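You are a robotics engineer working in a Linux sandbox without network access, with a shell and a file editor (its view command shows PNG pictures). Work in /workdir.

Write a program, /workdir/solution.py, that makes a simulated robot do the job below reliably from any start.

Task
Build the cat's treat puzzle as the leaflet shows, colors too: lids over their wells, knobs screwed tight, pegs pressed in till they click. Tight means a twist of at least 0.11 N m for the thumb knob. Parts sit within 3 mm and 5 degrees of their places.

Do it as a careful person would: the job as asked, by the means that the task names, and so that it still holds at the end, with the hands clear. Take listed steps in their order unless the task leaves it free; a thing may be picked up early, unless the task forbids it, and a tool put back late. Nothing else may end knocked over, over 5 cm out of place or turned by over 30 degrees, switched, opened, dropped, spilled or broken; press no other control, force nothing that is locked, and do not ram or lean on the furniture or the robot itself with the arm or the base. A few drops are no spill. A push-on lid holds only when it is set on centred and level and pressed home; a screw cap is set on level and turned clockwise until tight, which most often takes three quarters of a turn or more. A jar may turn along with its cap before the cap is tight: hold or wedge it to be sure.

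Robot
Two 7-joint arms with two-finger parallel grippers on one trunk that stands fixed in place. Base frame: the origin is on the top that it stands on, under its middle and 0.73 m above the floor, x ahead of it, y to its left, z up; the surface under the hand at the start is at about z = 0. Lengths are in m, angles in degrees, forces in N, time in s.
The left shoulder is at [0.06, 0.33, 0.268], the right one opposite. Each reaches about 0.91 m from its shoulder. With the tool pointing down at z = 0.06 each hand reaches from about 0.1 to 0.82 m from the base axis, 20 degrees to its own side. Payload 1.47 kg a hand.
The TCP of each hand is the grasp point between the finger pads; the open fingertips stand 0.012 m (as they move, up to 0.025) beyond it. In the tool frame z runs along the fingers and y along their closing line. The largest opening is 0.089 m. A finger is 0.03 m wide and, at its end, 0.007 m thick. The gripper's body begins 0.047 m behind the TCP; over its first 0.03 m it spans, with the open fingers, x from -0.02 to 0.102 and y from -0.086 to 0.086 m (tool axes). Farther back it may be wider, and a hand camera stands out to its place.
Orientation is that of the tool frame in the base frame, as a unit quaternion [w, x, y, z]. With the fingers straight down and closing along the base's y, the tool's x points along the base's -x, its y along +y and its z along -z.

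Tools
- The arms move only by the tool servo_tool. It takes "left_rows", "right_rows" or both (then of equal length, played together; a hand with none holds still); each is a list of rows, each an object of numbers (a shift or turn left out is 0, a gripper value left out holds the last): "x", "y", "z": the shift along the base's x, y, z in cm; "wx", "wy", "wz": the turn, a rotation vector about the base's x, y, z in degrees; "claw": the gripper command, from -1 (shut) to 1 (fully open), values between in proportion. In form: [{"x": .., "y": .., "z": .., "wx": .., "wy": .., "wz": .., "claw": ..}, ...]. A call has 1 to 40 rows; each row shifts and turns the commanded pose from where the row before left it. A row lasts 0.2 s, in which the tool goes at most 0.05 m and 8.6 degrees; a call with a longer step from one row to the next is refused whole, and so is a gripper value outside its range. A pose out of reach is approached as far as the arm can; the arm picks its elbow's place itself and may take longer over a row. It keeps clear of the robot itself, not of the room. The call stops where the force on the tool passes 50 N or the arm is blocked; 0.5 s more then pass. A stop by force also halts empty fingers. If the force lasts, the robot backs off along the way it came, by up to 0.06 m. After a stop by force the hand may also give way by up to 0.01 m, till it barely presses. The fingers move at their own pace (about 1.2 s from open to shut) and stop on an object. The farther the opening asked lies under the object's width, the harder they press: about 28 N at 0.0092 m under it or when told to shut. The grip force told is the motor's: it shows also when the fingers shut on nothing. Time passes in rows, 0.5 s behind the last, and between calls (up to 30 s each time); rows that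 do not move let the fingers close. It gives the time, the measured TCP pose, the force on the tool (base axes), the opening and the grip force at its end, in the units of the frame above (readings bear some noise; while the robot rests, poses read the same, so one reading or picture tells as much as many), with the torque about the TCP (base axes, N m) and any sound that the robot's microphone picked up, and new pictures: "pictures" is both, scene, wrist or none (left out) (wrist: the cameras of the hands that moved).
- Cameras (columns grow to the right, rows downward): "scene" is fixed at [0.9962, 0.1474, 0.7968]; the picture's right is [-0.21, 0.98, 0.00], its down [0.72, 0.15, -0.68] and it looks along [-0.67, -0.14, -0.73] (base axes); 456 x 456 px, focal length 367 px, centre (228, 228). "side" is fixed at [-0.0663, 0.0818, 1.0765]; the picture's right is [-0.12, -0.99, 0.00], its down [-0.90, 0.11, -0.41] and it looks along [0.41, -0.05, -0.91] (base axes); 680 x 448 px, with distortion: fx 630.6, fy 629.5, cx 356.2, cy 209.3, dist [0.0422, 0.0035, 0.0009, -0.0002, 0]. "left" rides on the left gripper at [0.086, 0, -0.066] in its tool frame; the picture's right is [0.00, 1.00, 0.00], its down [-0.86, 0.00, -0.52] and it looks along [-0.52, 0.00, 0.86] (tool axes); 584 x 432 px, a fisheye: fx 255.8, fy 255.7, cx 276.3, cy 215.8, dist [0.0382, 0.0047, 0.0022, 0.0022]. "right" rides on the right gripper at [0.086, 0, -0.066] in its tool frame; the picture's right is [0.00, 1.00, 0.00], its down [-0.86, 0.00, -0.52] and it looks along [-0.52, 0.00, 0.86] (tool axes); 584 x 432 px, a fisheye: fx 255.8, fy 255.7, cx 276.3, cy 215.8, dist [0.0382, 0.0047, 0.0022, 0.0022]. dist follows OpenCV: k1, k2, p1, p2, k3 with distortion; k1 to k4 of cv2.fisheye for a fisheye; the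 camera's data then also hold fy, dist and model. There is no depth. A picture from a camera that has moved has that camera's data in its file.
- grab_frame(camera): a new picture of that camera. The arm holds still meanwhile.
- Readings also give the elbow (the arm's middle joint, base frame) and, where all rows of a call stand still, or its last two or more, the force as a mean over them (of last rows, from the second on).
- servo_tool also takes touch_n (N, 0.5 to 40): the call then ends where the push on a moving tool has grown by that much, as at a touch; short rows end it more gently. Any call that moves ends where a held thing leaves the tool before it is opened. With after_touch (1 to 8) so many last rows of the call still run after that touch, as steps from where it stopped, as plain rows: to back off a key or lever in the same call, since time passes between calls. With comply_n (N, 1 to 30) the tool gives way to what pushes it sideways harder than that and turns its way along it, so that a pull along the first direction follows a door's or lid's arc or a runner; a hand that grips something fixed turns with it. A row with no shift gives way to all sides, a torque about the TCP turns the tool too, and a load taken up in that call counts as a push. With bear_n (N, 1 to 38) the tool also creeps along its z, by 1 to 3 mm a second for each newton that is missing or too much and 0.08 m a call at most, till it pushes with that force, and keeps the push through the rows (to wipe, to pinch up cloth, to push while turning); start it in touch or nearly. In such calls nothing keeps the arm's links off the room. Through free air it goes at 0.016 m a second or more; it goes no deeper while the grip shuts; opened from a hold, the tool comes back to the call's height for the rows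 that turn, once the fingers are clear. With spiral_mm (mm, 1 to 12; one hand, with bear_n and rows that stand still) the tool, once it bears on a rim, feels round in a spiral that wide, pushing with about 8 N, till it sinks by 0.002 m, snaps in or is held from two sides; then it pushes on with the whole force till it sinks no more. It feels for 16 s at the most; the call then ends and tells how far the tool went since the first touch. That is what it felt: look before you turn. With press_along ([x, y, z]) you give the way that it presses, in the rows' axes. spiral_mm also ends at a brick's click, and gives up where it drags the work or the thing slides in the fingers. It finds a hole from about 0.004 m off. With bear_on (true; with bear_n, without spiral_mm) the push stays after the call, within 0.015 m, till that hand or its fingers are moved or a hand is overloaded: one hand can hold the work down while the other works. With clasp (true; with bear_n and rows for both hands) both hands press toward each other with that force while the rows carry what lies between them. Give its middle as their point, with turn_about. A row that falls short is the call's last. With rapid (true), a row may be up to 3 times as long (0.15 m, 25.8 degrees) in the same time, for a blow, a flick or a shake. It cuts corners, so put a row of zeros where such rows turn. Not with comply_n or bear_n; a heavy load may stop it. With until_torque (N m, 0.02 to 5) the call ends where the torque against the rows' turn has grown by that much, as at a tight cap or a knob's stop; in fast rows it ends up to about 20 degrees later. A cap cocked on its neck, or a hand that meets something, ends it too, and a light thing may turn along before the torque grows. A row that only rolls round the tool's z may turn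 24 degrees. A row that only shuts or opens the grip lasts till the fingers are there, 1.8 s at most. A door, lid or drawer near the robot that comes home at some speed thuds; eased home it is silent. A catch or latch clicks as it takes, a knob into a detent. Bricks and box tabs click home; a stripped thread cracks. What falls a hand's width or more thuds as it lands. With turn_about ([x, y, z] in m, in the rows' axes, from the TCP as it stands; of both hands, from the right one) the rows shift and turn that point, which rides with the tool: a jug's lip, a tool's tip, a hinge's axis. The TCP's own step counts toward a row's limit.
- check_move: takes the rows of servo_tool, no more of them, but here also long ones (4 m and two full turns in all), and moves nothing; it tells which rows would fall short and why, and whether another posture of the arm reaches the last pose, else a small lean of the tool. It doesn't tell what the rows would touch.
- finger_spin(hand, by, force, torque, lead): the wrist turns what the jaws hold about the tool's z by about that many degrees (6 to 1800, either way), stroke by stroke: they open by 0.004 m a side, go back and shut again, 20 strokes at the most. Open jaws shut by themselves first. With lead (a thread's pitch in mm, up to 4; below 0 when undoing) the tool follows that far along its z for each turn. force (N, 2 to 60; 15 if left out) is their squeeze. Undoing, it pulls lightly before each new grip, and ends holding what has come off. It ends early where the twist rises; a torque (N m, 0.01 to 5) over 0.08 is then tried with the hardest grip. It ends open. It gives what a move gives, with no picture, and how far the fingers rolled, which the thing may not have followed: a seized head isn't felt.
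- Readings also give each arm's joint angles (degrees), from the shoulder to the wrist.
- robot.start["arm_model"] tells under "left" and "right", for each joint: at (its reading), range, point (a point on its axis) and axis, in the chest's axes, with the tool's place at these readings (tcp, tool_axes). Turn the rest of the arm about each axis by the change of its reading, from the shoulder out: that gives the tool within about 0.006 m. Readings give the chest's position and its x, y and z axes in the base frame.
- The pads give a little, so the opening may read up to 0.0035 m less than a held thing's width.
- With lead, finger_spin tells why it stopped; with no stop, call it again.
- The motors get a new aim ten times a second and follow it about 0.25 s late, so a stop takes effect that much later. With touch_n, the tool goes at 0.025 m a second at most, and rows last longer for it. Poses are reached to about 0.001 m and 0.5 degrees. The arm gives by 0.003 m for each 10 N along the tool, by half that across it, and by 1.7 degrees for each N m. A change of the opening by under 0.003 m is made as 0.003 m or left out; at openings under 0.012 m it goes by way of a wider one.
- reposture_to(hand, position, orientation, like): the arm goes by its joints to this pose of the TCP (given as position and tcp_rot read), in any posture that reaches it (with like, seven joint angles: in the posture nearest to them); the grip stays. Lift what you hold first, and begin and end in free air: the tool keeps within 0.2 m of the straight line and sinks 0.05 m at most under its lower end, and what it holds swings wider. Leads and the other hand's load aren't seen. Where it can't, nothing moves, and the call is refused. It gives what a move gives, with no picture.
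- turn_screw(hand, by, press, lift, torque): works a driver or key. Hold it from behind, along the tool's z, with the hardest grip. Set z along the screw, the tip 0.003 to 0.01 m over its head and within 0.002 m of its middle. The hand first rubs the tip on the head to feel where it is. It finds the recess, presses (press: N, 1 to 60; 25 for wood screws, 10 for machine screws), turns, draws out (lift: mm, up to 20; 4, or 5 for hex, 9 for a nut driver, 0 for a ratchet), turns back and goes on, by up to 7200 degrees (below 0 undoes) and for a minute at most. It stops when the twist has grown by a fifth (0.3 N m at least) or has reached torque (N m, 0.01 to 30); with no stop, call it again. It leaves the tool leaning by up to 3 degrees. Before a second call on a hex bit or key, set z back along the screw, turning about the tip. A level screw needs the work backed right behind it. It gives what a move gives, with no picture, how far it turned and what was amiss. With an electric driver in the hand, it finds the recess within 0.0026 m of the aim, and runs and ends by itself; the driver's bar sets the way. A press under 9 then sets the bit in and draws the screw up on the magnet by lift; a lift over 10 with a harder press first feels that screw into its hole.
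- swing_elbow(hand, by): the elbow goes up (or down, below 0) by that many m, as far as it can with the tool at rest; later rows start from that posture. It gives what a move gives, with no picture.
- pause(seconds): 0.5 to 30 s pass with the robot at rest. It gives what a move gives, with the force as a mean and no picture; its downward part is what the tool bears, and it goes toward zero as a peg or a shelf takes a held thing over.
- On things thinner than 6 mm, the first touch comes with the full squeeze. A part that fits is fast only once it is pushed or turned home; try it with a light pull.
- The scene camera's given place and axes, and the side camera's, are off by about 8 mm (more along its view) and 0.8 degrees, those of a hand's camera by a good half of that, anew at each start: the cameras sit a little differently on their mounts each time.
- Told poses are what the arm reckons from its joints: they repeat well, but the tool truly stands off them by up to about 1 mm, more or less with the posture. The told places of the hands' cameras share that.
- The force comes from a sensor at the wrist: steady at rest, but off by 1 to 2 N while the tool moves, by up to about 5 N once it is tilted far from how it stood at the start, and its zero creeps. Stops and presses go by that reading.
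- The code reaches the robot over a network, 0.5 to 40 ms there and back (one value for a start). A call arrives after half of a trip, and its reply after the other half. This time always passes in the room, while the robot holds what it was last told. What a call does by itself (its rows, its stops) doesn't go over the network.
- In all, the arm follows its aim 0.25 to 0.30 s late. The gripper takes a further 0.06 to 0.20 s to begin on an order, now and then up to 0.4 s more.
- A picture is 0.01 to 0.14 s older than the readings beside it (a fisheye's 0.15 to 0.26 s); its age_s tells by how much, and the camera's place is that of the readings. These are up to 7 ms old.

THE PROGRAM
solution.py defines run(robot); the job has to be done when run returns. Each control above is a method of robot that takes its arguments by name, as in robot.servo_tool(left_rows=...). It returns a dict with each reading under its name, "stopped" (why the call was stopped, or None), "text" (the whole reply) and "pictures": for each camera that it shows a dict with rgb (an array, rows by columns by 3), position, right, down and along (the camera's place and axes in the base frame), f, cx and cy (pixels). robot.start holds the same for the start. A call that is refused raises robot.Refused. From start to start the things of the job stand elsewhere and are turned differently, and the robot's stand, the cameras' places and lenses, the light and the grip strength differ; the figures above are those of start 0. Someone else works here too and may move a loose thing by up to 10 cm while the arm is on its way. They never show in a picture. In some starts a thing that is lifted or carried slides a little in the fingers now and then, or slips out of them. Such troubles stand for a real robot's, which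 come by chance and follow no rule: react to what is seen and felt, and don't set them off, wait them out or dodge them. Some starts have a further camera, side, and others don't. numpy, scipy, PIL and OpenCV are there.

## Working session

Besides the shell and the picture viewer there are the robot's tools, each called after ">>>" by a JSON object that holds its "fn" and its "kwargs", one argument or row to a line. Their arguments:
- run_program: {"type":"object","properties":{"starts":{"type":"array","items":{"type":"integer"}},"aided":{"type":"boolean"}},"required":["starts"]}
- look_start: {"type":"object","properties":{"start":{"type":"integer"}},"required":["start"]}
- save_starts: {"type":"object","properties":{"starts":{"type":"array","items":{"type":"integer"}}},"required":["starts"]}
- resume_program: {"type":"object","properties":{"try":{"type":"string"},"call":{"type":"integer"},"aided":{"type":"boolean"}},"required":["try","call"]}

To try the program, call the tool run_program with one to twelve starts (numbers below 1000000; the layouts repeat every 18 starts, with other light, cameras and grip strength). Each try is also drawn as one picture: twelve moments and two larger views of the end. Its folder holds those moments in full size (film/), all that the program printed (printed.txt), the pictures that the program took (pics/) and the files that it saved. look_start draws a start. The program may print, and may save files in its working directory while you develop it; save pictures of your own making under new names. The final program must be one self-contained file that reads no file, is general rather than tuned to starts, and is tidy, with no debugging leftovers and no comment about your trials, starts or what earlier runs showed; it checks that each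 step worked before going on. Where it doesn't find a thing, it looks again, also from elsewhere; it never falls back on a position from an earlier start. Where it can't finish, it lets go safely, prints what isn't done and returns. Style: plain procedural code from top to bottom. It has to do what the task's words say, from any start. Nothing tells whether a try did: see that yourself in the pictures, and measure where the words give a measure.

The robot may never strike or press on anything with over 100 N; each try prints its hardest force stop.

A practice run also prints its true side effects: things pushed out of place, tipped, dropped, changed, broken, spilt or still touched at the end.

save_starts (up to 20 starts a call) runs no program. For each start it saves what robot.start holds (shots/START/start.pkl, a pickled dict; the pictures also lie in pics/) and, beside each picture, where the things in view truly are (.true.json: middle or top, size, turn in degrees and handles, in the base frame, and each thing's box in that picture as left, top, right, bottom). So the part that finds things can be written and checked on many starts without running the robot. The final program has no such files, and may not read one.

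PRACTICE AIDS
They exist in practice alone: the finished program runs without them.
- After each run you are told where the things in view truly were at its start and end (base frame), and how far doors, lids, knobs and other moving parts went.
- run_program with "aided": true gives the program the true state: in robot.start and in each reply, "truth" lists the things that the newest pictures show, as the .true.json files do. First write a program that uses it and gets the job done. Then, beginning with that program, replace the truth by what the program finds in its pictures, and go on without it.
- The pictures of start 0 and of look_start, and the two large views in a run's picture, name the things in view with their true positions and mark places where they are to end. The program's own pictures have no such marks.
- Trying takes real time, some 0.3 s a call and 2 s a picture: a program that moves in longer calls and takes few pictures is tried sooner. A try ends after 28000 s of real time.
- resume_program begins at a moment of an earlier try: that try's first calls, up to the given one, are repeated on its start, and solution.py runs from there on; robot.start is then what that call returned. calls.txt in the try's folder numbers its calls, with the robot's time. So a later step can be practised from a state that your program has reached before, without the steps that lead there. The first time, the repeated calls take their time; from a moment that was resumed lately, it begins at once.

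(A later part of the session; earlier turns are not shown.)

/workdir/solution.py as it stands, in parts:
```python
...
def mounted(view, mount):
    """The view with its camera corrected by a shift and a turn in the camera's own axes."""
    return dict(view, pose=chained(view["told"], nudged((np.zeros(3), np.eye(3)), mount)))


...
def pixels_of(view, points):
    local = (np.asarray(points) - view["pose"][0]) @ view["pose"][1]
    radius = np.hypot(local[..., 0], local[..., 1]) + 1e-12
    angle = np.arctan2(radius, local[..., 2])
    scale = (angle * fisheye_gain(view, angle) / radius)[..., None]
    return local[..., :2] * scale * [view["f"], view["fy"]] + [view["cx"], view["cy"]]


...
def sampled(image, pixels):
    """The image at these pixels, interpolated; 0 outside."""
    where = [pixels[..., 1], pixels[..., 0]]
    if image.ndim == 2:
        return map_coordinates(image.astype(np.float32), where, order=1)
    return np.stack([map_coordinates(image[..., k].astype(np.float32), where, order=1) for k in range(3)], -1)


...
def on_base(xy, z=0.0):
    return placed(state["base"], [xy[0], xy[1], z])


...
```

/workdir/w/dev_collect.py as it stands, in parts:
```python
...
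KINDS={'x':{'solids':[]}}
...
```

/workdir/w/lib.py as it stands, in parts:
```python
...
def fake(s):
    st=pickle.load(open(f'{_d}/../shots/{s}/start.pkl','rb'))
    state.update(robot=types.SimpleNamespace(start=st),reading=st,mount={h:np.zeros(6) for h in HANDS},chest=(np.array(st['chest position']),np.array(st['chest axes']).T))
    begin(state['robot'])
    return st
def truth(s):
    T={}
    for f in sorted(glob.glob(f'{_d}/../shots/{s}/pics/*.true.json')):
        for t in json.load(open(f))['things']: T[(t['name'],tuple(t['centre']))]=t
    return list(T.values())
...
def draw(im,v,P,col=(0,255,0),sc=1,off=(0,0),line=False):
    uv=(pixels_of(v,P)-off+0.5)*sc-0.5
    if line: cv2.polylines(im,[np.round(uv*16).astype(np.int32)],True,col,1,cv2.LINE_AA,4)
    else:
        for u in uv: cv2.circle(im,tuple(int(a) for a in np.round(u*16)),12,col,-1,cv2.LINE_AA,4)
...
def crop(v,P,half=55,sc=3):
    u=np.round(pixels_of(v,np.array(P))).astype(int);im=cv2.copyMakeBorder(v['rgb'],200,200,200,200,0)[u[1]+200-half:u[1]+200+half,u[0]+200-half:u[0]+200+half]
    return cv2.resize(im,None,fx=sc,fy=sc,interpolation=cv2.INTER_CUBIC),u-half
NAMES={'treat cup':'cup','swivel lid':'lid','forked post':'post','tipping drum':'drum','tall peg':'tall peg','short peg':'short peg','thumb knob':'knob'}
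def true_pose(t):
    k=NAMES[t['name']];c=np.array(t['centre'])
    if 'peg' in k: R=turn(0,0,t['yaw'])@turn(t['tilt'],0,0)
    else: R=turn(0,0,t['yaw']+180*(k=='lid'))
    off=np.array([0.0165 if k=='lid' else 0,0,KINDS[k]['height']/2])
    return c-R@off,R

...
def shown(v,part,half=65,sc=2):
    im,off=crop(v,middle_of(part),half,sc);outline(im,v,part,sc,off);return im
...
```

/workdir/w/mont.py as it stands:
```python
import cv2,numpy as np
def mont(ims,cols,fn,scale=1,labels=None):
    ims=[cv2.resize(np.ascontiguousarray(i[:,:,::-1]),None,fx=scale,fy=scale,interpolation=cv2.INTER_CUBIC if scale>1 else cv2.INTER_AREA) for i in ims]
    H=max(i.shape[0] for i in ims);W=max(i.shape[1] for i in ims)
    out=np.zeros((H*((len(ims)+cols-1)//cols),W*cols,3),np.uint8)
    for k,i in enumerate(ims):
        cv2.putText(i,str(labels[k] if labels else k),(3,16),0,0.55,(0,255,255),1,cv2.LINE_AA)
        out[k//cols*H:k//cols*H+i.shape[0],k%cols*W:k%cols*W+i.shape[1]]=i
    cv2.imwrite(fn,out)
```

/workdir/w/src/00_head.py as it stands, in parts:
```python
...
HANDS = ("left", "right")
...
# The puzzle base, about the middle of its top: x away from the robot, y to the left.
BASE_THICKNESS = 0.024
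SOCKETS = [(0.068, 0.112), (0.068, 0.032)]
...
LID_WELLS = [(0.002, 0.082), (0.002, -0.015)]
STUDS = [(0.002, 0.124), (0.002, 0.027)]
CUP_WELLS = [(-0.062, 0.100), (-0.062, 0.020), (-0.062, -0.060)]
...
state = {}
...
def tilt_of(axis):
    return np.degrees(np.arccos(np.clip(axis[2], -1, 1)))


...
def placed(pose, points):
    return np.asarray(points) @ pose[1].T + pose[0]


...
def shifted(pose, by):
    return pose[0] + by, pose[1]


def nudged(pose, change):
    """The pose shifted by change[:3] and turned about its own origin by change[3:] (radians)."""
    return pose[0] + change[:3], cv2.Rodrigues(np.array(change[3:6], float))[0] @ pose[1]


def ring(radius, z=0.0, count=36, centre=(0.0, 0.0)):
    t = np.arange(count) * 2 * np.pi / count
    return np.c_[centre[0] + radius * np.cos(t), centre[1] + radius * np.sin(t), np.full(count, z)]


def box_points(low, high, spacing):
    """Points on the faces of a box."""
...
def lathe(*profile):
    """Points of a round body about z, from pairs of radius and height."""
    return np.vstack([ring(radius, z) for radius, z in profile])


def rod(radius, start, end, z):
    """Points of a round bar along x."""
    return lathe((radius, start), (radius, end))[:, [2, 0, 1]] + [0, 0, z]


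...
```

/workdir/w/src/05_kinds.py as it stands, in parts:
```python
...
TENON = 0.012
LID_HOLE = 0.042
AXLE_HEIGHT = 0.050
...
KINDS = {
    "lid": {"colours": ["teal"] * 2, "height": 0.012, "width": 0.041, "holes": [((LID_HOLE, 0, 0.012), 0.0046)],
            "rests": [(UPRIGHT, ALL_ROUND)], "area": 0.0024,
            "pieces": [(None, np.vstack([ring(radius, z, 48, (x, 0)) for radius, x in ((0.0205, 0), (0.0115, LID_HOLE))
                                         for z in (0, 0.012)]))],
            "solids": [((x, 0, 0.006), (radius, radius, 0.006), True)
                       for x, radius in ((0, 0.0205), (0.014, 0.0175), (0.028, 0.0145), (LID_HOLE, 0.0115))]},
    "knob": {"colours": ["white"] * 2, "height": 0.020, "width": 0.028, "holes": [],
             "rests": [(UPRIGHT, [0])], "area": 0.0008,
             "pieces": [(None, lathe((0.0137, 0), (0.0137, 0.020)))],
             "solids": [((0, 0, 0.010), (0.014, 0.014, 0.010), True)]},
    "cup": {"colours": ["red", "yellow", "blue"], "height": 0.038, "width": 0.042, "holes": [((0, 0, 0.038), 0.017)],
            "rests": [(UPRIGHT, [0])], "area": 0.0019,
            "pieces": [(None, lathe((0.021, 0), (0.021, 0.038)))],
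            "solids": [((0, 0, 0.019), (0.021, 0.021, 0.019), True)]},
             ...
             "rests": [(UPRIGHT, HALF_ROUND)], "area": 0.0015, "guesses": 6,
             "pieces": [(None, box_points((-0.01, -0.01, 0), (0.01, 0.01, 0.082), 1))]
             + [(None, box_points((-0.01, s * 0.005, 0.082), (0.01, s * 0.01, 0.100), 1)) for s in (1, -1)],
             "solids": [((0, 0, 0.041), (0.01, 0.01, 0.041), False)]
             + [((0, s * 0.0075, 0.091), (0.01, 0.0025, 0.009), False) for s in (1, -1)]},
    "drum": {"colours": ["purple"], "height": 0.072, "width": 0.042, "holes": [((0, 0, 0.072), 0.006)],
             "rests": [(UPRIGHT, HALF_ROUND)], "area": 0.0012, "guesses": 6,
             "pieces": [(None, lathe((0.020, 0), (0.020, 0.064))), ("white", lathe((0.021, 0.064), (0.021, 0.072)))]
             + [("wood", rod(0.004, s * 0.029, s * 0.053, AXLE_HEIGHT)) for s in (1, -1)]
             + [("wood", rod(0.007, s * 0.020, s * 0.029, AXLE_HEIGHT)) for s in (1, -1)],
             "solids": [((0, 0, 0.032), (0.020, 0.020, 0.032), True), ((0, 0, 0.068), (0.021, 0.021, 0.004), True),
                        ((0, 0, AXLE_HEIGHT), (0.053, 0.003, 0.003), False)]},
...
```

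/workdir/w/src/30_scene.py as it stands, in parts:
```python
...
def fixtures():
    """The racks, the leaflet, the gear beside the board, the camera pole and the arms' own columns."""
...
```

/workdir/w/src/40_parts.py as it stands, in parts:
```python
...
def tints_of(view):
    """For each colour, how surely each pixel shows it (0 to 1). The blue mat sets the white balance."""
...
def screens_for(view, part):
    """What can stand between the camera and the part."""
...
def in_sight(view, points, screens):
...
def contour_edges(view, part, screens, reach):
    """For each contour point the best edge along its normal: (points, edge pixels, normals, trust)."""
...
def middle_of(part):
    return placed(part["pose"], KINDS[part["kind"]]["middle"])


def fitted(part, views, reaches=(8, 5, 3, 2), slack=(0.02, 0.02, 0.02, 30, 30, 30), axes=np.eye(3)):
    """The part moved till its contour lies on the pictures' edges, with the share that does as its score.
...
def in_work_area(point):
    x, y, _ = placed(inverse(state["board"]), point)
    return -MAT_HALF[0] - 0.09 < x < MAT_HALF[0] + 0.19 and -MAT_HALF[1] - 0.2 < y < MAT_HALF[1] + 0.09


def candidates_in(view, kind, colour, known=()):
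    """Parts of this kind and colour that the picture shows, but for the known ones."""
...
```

View /workdir/w/v.png

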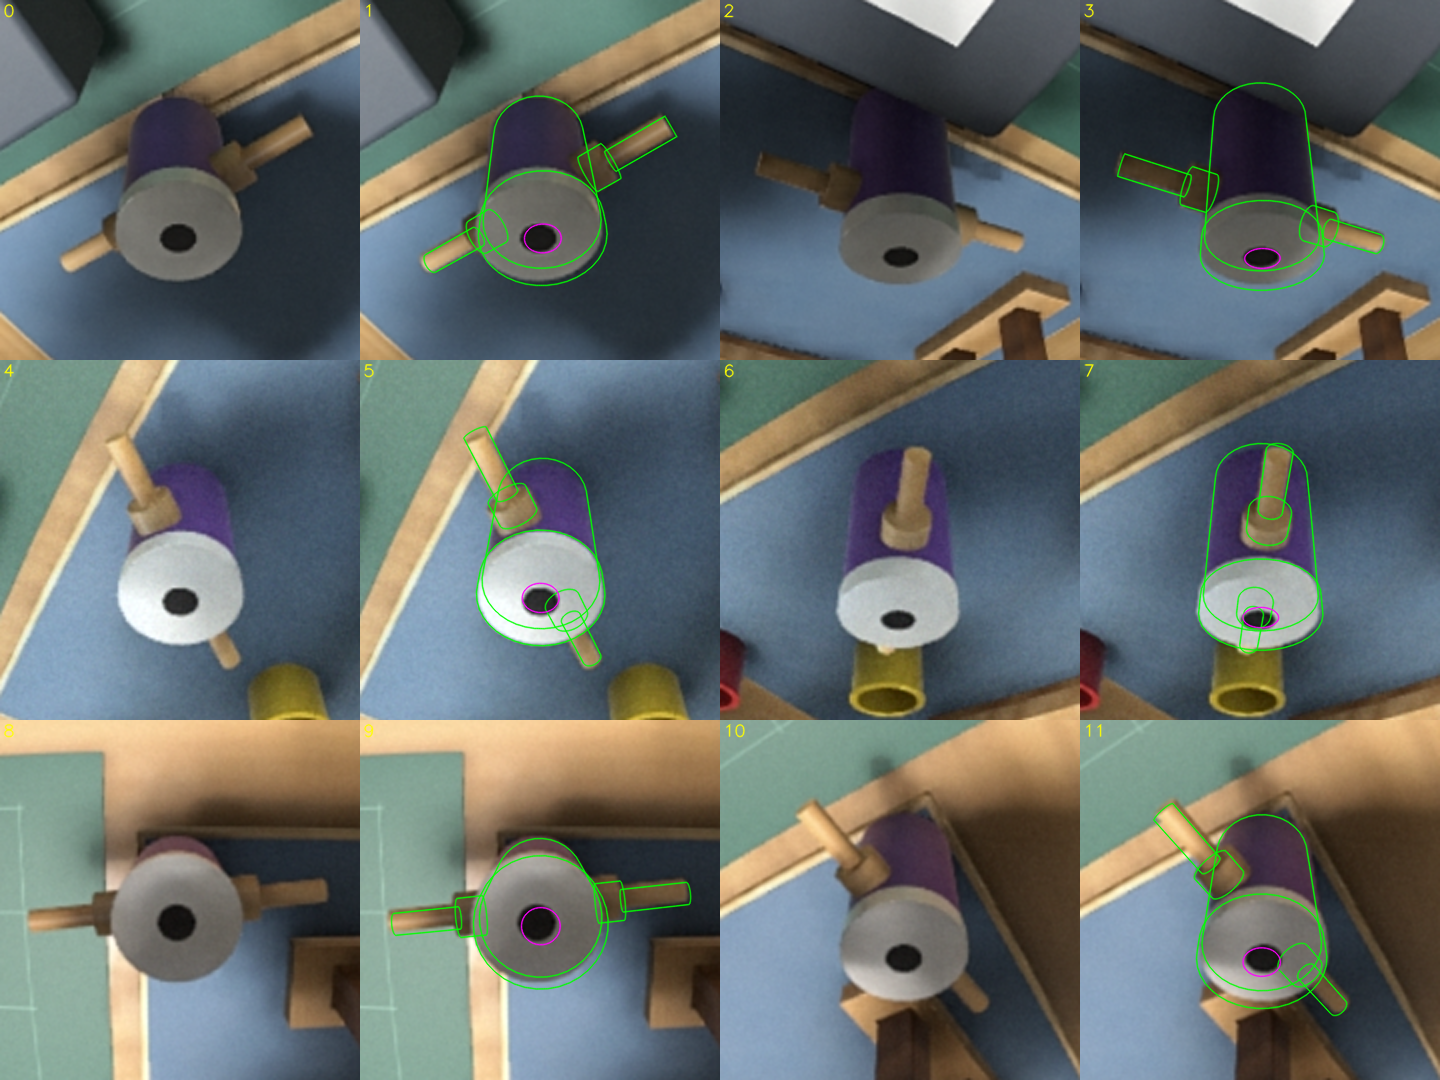

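```bash
cd /workdir/w; cat > shapefit.py <<'E'
from lib import *
import sys
def cup(p):
    rb,rt,rl,hl,H,ri=p
    return {"pieces":[(None,lathe((rb,0),(rt,H-hl))),(None,lathe((rl,H-hl),(rl,H)))],"holes":[((0,0,H),ri)],
            "solids":[((0,0,(H-hl)/2),(rb,rb,(H-hl)/2),True),((0,0,H-hl/2),(rl,rl,hl/2),True)]}
def drum(p):
    rb,rc,hc,H,rh,ra,L,za,rk,lk=p
    return {"pieces":[(None,lathe((rb,0),(rb,H-hc))),("white",lathe((rc,H-hc),(rc,H)))]+[("wood",rod(ra,s*lk,s*L,za)) for s in(1,-1)]+[("wood",rod(rk,s*rb,s*lk,za)) for s in(1,-1)],"holes":[((0,0,H),rh)],
      "solids":[((0,0,(H-hc)/2),(rb,rb,(H-hc)/2),True),((0,0,H-hc/2),(rc,rc,hc/2),True),((0,0,za),(L,ra*.8,ra*.8),False)]}
def post(p):
    w,H,hs,g=p
    return {"pieces":[(None,box_points((-w,-w,0),(w,w,hs),1))]+[(None,box_points((-w,s*g,hs),(w,s*w,H),1)) for s in(1,-1)],"holes":[],
      "solids":[((0,0,hs/2),(w,w,hs/2),False)]+[((0,s*(g+w)/2,(H+hs)/2),(w,(w-g)/2,(H-hs)/2),False) for s in(1,-1)]}
def lid(p):
    r1,r2,d,H,rh=p
    return {"pieces":[(None,np.vstack([ring(r,z,48,(x,0)) for r,x in((r1,0),(r2,d)) for z in(0,H)]))],"holes":[((d,0,H),rh)]}
def knob(p):
    return {"pieces":[(None,lathe((p[0],0),(p[0],p[1])))]}
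M={'cup':(cup,[.019,.019,.021,.003,.038,.017]),'drum':(drum,[.019,.020,.008,.072,.006,.004,.053,.050,.007,.029]),'post':(post,[.01,.1,.082,.005]),'lid':(lid,[.0205,.0115,.042,.012,.0046]),'knob':(knob,[.0137,.02])}
k=sys.argv[1];mk,p=M[k];p=np.array(p);p0=p.copy()
items=[]
for s in (0,5,12):
    fake(s);D,cal,st=pickle.load(open(f'data{s}.pkl','rb'));state.update(st);T=truth(s)
    for t,V in D:
        if NAMES[t['name']]!=k or len(V)<2 or t['tilt']>1: continue
        state['base']=st['base for'][V[0]['hand']]
        pose=shifted(true_pose(t),state['base'][0]-[x for x in T if x['name']=='puzzle base'][0]['centre'])
        col=max(KINDS[k]['colours'],key=lambda c:sampled(tints_of(V[0])[c],pixels_of(V[0],placed(pose,ring(0.019,0.037)))).mean())
        part={'kind':k,'colour':col,'pose':pose}
        if np.linalg.norm(middle_of(fitted(part,V[:1],slack=(.02,.02,.001,1,1,10)))-middle_of(fitted(part,V[1:],slack=(.02,.02,.001,1,1,10))))>0.004: print('skip',s,t);continue
        items.append([part,V,dict(state)])
def loops(shape): return [P for _,P in shape['pieces']]+[ring(r)+c for c,r in shape.get('holes',KINDS[k]['holes'])]
def sd(v,pose,P,px):
    h=cv2.convexHull(pixels_of(v,placed(pose,P)).astype(np.float32))
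    return np.array([cv2.pointPolygonTest(h,(float(a),float(b)),True) for a,b in px])
for it in range(4):
    KINDS[k].update(mk(p));E=[]
    for item in items:
        state.update(item[2]);item[0]=fitted(item[0],item[1],(3,2),(.02,.02,.001,.1,.1,10));e=[]
        for v in item[1]:
            pts,px,nr,tr=contour_edges(v,item[0],screens_for(v,item[0]),2);own=pixels_of(v,placed(item[0]['pose'],pts))
            d=np.abs([sd(v,item[0]['pose'],P,own) for P in loops(KINDS[k])]);e.append((d.argmin(0),px,tr))
        E.append(e)
    def res(x):
        L=loops(mk(x[:len(p)]/1000));out=[(x[:len(p)]-p0*1000)*0.3]
        for n,(item,e) in enumerate(zip(items,E)):
            c=x[len(p)+4*n:len(p)+4*n+4];pose=nudged(item[0]['pose'],np.r_[c[:3]/1000,0,0,c[3]/50]);out.append([c[3]*.1,(pose[0][2]-(item[2]['base'][0][2]-.024))*3000])
            for v,(idx,px,tr) in zip(item[1],e):
                for j,P in enumerate(L):
                    m=(idx==j)&(tr>.3)
                    if m.any(): out.append(sd(v,pose,P,px[m])*tr[m])
        return np.concatenate(out)
    x=np.r_[p*1000,np.zeros(4*len(items))]
    def jac(x): 
        r=res(x);return np.stack([(res(x+d)-r)/.05 for d in .05*np.eye(len(x))],1)
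    f=least_squares(res,x,jac,loss='cauchy',f_scale=.5,max_nfev=8);p=f.x[:len(p)]/1000
    print((p*1000).round(2),np.mean([i[0]['score'] for i in items]).round(3))
KINDS[k].update(mk(p));ims=[]
for item in items:
    state.update(item[2]);f=fitted(item[0],item[1]);print(round(f['score'],2),round(tilt_of(f['pose'][1][:,2]),1),(f['pose'][0]-item[0]['pose'][0])*1000)
    ims+=[shown(v,f,70,3) for v in item[1]]
mont(ims[:12],4,f'v_{k}.png')
E
for k in cup drum post lid knob; do echo $k; python3 shapefit.py $k; done
```

```text
cup
[19.81 18.93 22.1   0.58 37.59 17.77] 0.385
[20.42 19.14 22.29  0.01 36.81 17.  ] 0.518
[20.59 21.25 22.27  0.06 36.6  17.  ] 0.496
[20.6  21.39 22.26  0.05 36.6  17.  ] 0.528
0.46 0.5 [-0.2281 -0.08    0.017 ]
0.7 0.5 [ 0.1768 -0.2249  0.0454]
0.36 0.9 [-0.4572  0.3577  0.3348]
0.49 0.5 [ 0.2004 -0.1669  0.0016]
0.61 0.3 [ 0.0425 -0.1395 -0.0008]
0.62 0.7 [ 0.1677 -0.2726 -0.041 ]
0.5 0.4 [ 0.1012 -0.1135  0.1004]
drum
[19.73 20.65  8.86 69.27  5.88  3.98 53.01 48.79  7.96 28.61] 0.539
[19.73 20.7   8.79 69.33  5.5   3.99 53.01 48.86  7.95 28.55] 0.668
[19.73 20.71  8.73 69.31  5.45  3.99 53.02 48.88  7.96 28.55] 0.671
[19.73 20.71  8.72 69.3   5.43  3.99 53.02 48.87  7.95 28.56] 0.671
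0.66 0.1 [-0.0652  0.061  -0.0008]
0.71 0.3 [ 0.2138 -0.1867  0.0041]
0.65 0.6 [ 0.5346 -0.0202  0.0077]
post
[ 9.89 99.46 82.04  5.54] 0.511
[ 9.89 98.77 82.38  5.57] 0.544
[ 9.89 98.81 83.3   5.48] 0.544
[ 9.88 98.75 84.04  5.37] 0.55
0.51 0.2 [0.2227 0.0252 0.082 ]
0.49 0.0 [0.02   0.0617 0.0919]
0.54 0.1 [-0.087  -0.0113  0.2752]
0.6 0.5 [ 0.4887 -0.345   0.3256]
0.6 0.1 [-0.0962  0.0636  0.051 ]
0.58 0.1 [ 0.0431 -0.1139  0.298 ]
lid
[20.85 12.85 39.9  11.35  4.78] 0.618
[20.86 12.86 39.86 11.33  4.77] 0.766
[20.86 12.86 39.86 11.32  4.77] 0.764
[20.86 12.86 39.86 11.32  4.77] 0.764
0.83 0.4 [-0.005  -0.0662 -0.0612]
0.81 0.3 [ 0.0021 -0.0188  0.0302]
0.69 0.3 [0.0227 0.0167 0.0397]
0.74 0.5 [ 0.0596 -0.0022 -0.0338]
knob
[14.01 18.23] 0.682
[14.08 17.57] 0.699
[14.13 17.09] 0.695
[14.16 16.68] 0.695
0.69 0.7 [-0.1246  0.0386  0.3657]
0.77 0.6 [0.0498 0.0033 0.5569]
0.77 0.4 [-0.0209 -0.033   0.2643]
0.46 1.8 [ 0.2869 -0.0761  0.1227]
0.73 1.6 [0.1143 0.125  0.9697]
0.77 0.5 [0.0318 0.092  0.274 ]
```

View /workdir/w/v_cup.png

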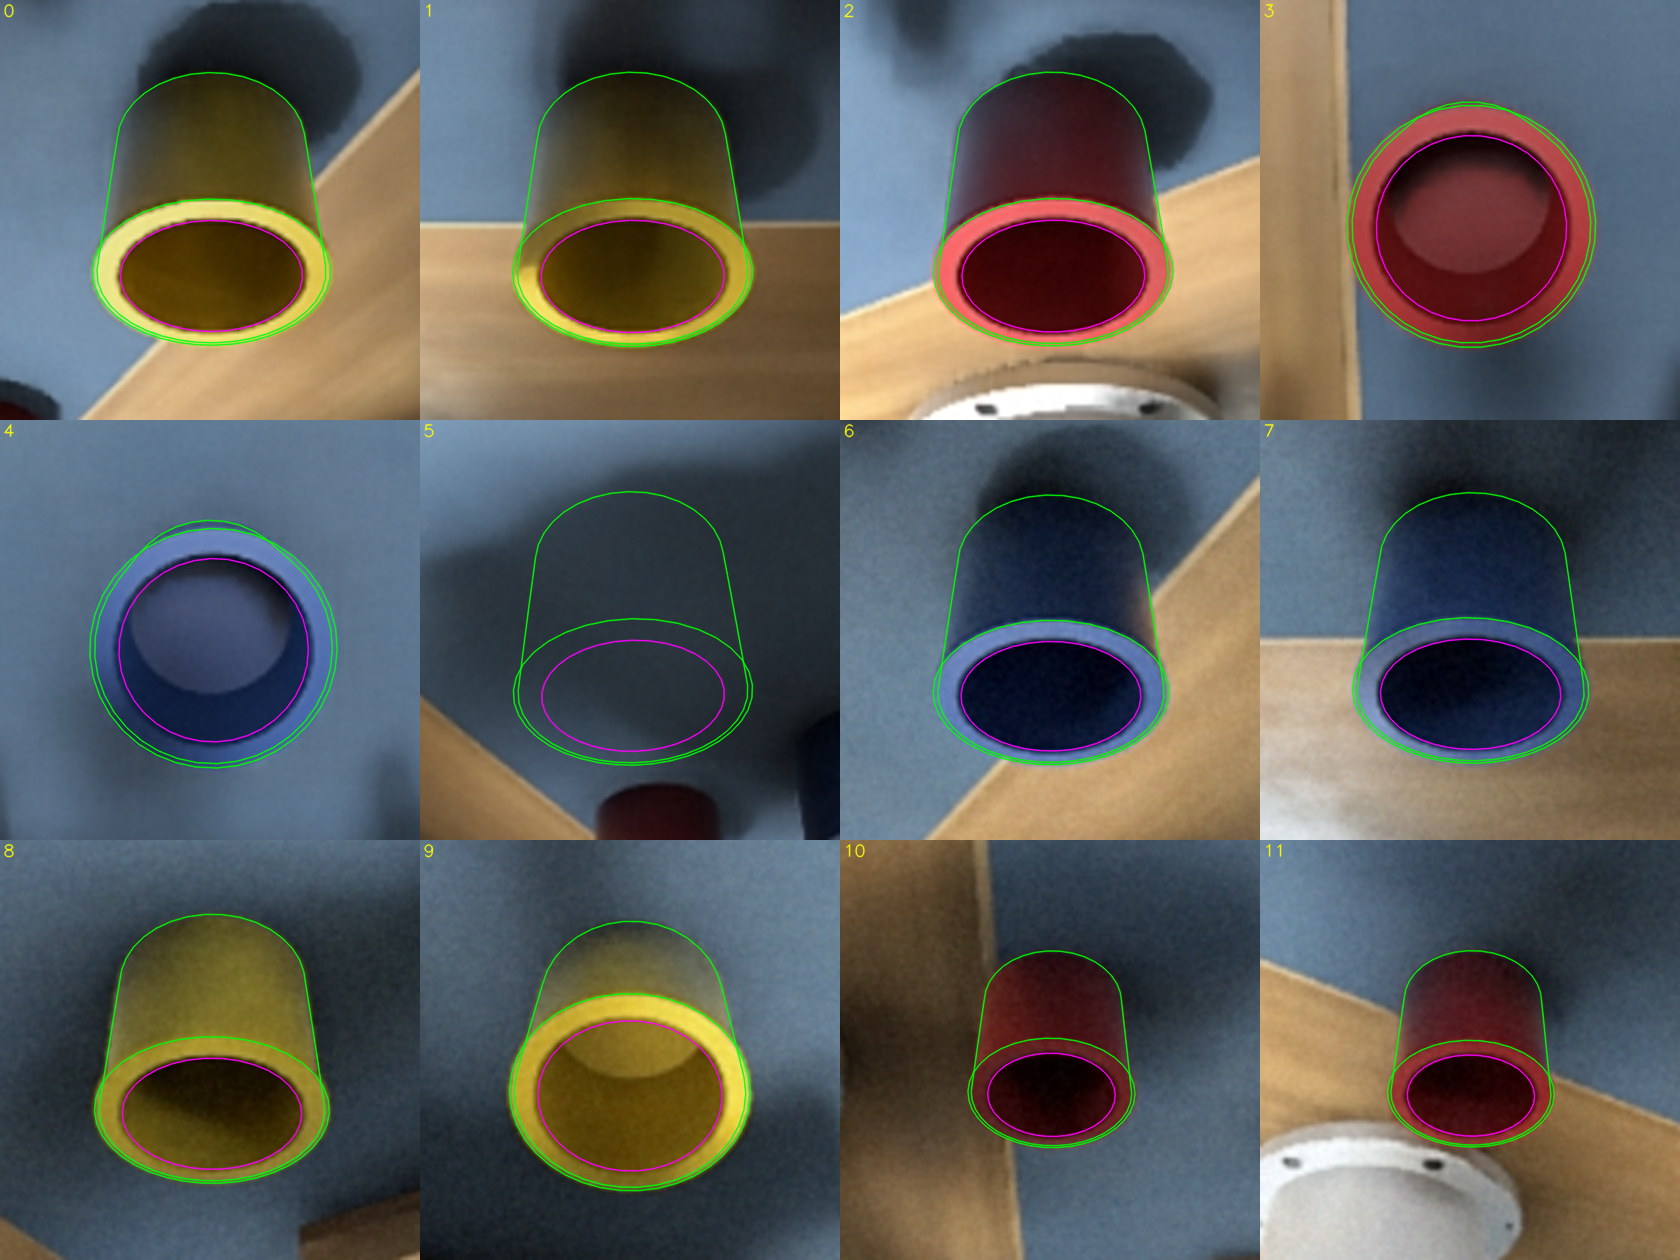

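View /workdir/w/v_knob.png

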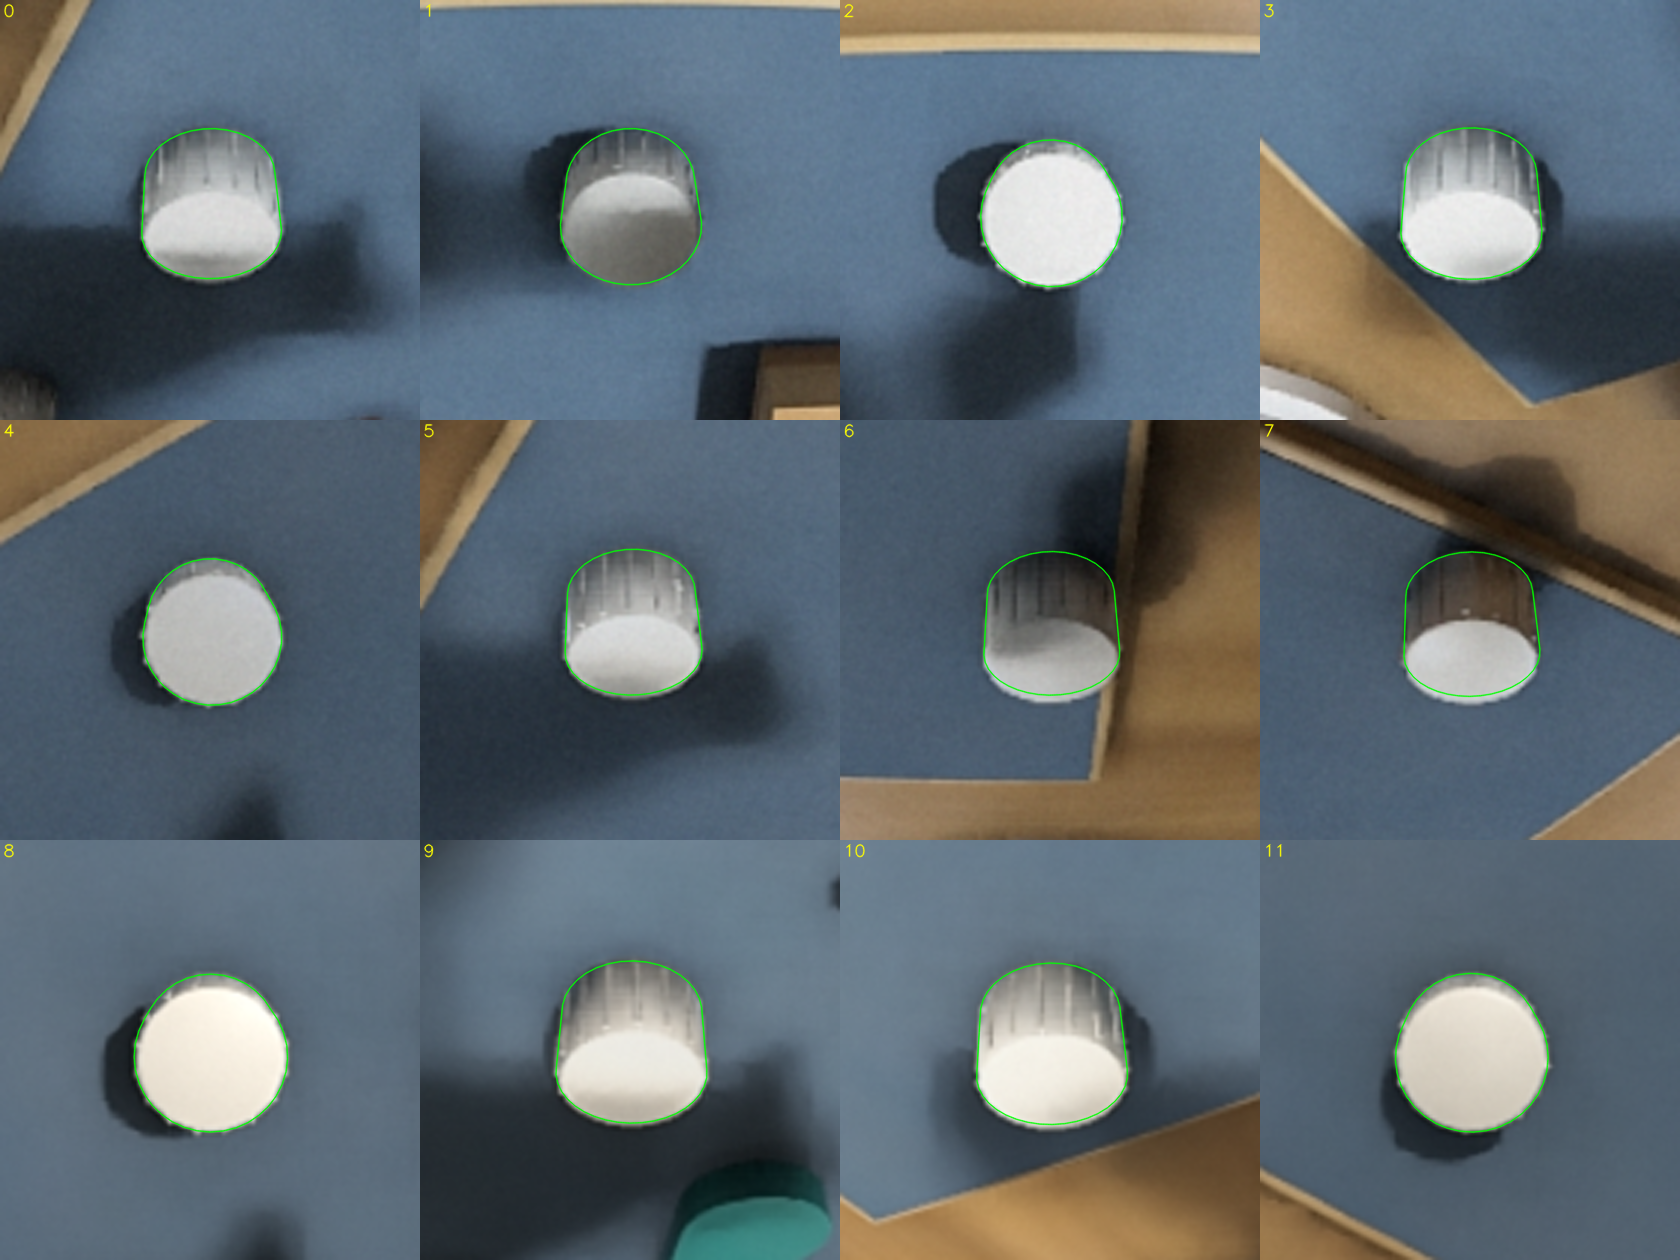

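View /workdir/w/v_post.png

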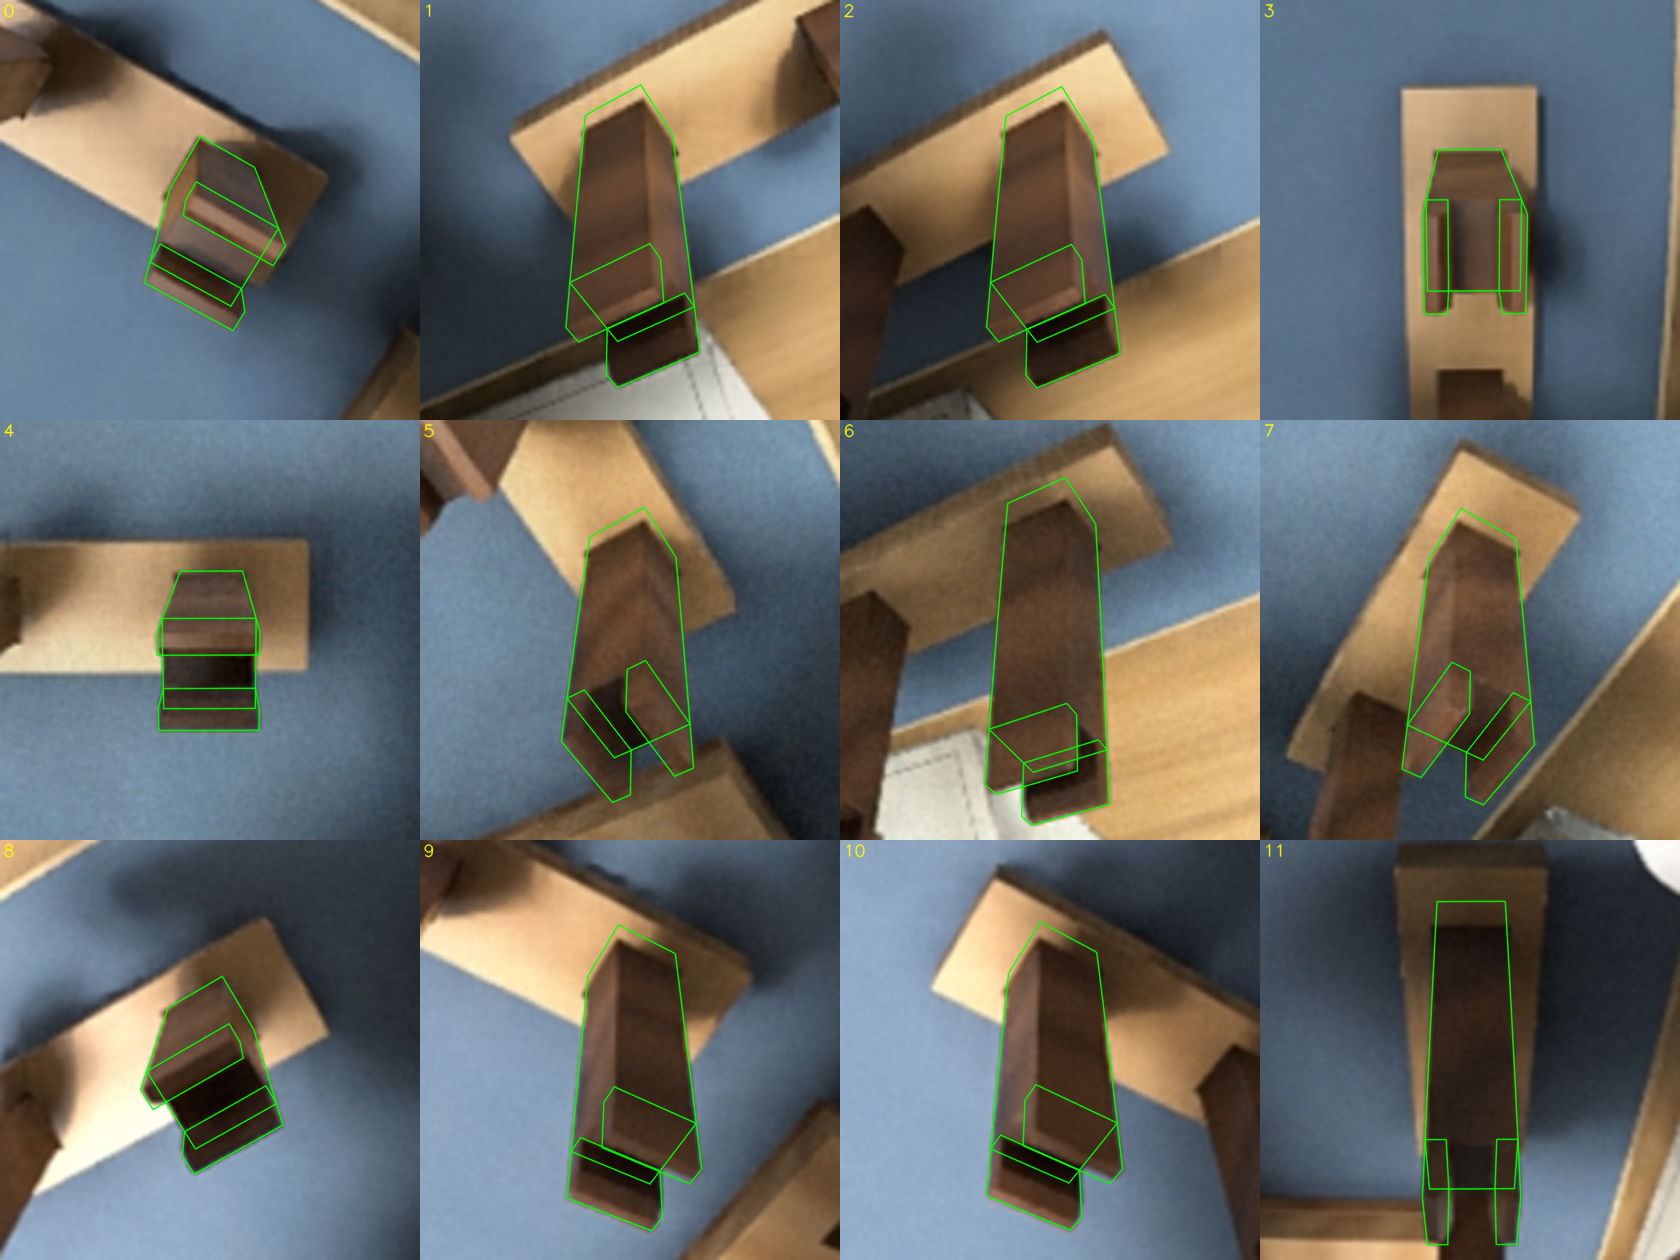

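```bash
cd /workdir/w; cat > t10.py <<'E'
from lib import *
ims=[]
for s in (0,12):
    fake(s);D,cal,st=pickle.load(open(f'data{s}.pkl','rb'));state.update(st)
    for h in HANDS[:1]:
      state['base']=st['base for'][h]
      for xy in [(0.002,0.122),(0.002,0.025)]:
        for v in cal[h]:
            v=mounted(v,st['mount'][h])
            im,off=crop(v,on_base(xy,0.012),30,5)
            for z in(0,0.024): draw(im,v,placed(state['base'],ring(0.004,z,12,xy)),(0,255,0),5,off)
            ims.append(im)
mont(ims,5,'v.png')
E
python3 t10.py
```

```text
(no output)
```

View /workdir/w/v.png

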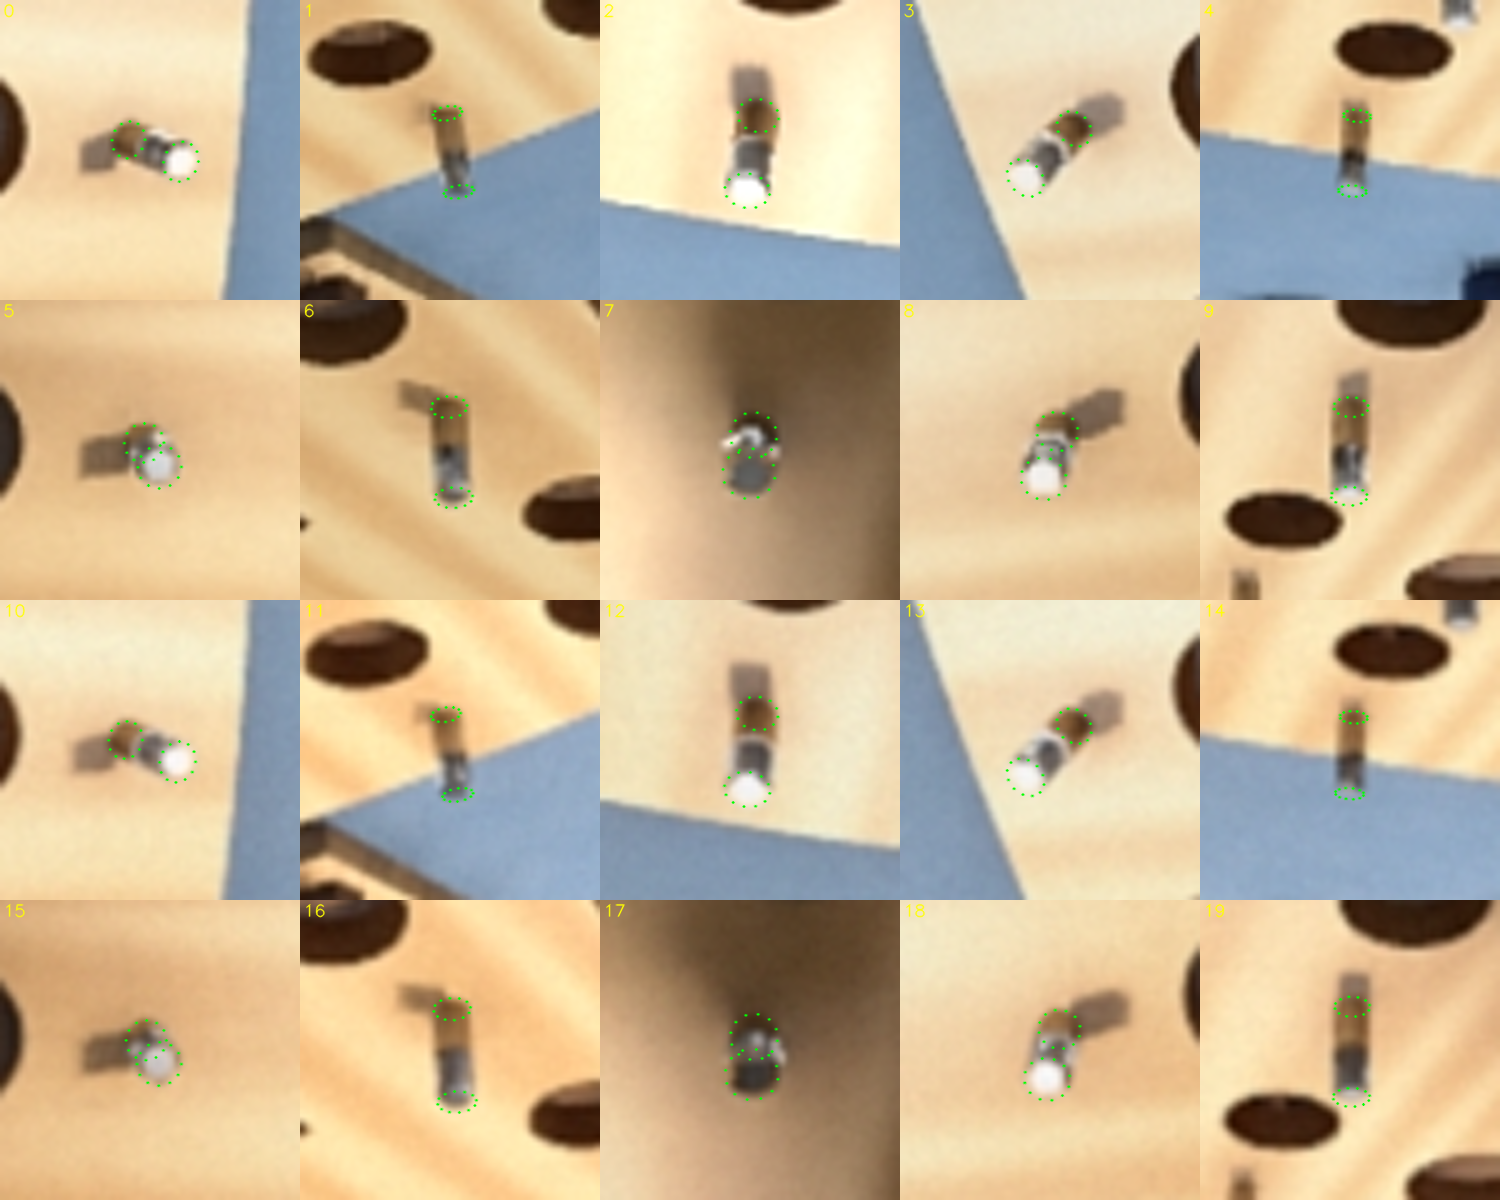

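```bash
cd /workdir/w; python3 - <<'E'
import re
s=open('src/00_head.py').read()
s=s.replace("STUDS = [(0.002, 0.124), (0.002, 0.027)]","STUDS = [(0.002, 0.122), (0.002, 0.025)]").replace("BASE_THICKNESS = 0.024","BASE_THICKNESS = 0.025")
open('src/00_head.py','w').write(s)
s=open('src/05_kinds.py').read()
s=s.replace("LID_HOLE = 0.042","LID_HOLE = 0.040").replace("0.012), 0.0046)]","0.012), 0.0048)]").replace('"width": 0.041','"width": 0.042')
s=s.replace("((0.0205, 0), (0.0115, LID_HOLE))","((0.0209, 0), (0.0129, LID_HOLE))").replace("((0, 0.0205), (0.014, 0.0175), (0.028, 0.0145), (LID_HOLE, 0.0115))","((0, 0.021), (0.0133, 0.0183), (0.0267, 0.0157), (LID_HOLE, 0.013))")
s=s.replace("lathe((0.0137, 0), (0.0137, 0.020))","lathe((0.014, 0), (0.014, 0.018), (0.0134, 0.020))")
s=s.replace('"pieces": [(None, lathe((0.021, 0), (0.021, 0.038)))]','"pieces": [(None, lathe((0.0209, 0), (0.0209, 0.036))), (None, lathe((0.0222, 0.0375), (0.0222, 0.0378)))]')
s=s.replace("[((0, 0, 0.038), 0.017)]","[((0, 0, 0.0378), 0.0171)]")
s=s.replace("(0.01, 0.01, 0.082), 1)","(0.01, 0.01, 0.085), 1)").replace("(-0.01, s * 0.005, 0.082)","(-0.01, s * 0.0053, 0.085)").replace("((0, 0, 0.041), (0.01, 0.01, 0.041), False)","((0, 0, 0.0425), (0.01, 0.01, 0.0425), False)").replace("((0, s * 0.0075, 0.091), (0.01, 0.0025, 0.009), False)","((0, s * 0.0077, 0.0925), (0.01, 0.0023, 0.0075), False)")
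s=s.replace('"height": 0.072, "width": 0.042, "holes": [((0, 0, 0.072), 0.006)]','"height": 0.0705, "width": 0.042, "holes": [((0, 0, 0.0705), 0.0054)]')
s=s.replace('lathe((0.020, 0), (0.020, 0.064))), ("white", lathe((0.021, 0.064), (0.021, 0.072)))','lathe((0.0198, 0), (0.0198, 0.062))), ("white", lathe((0.0208, 0.062), (0.0208, 0.0705)))')
s=s.replace("rod(0.004, s * 0.029,","rod(0.004, s * 0.0286,").replace("rod(0.007, s * 0.020, s * 0.029,","rod(0.008, s * 0.020, s * 0.0286,")
s=s.replace("((0, 0, 0.032), (0.020, 0.020, 0.032), True), ((0, 0, 0.068), (0.021, 0.021, 0.004), True)","((0, 0, 0.031), (0.020, 0.020, 0.031), True), ((0, 0, 0.0662), (0.021, 0.021, 0.0043), True)")
open('src/05_kinds.py','w').write(s)
E
cat > t9.py <<'E'
from lib import *
ims=[]
for s in (0,5,12):
    fake(s);D,cal,st=pickle.load(open(f'data{s}.pkl','rb'));state.update(st);T=truth(s)
    for t,V in D:
        k=NAMES[t['name']];state['base']=st['base for'][V[0]['hand']]
        if k in('drum',):
            for v in V:
                p={'kind':k,'colour':KINDS[k]['colours'][0],'pose':true_pose(t)}
                ims.append(crop(v,middle_of(p),90,2)[0]);
                w=dict(v,rgb=(np.dstack([tints_of(v)[c] for c in('purple','white','wood')])*255).astype(np.uint8));ims.append(crop(w,middle_of(p),90,2)[0])
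                print([(round(c['score'],2),round(c['cover'],2)) for c in candidates_in(v,'drum','purple')],in_work_area(middle_of(p)), in_sight(v,p['pose'][0][None]+[0,0,.024],fixtures()[2:4]+fixtures()[7:]))
mont(ims,4,'v.png')
E
python3 t9.py
```

```text
[] True [ True]
[(0.63, np.float64(0.49))] True [ True]
[] True [ True]
[] True [ True]
[] True [ True]
[] True [ True]
```

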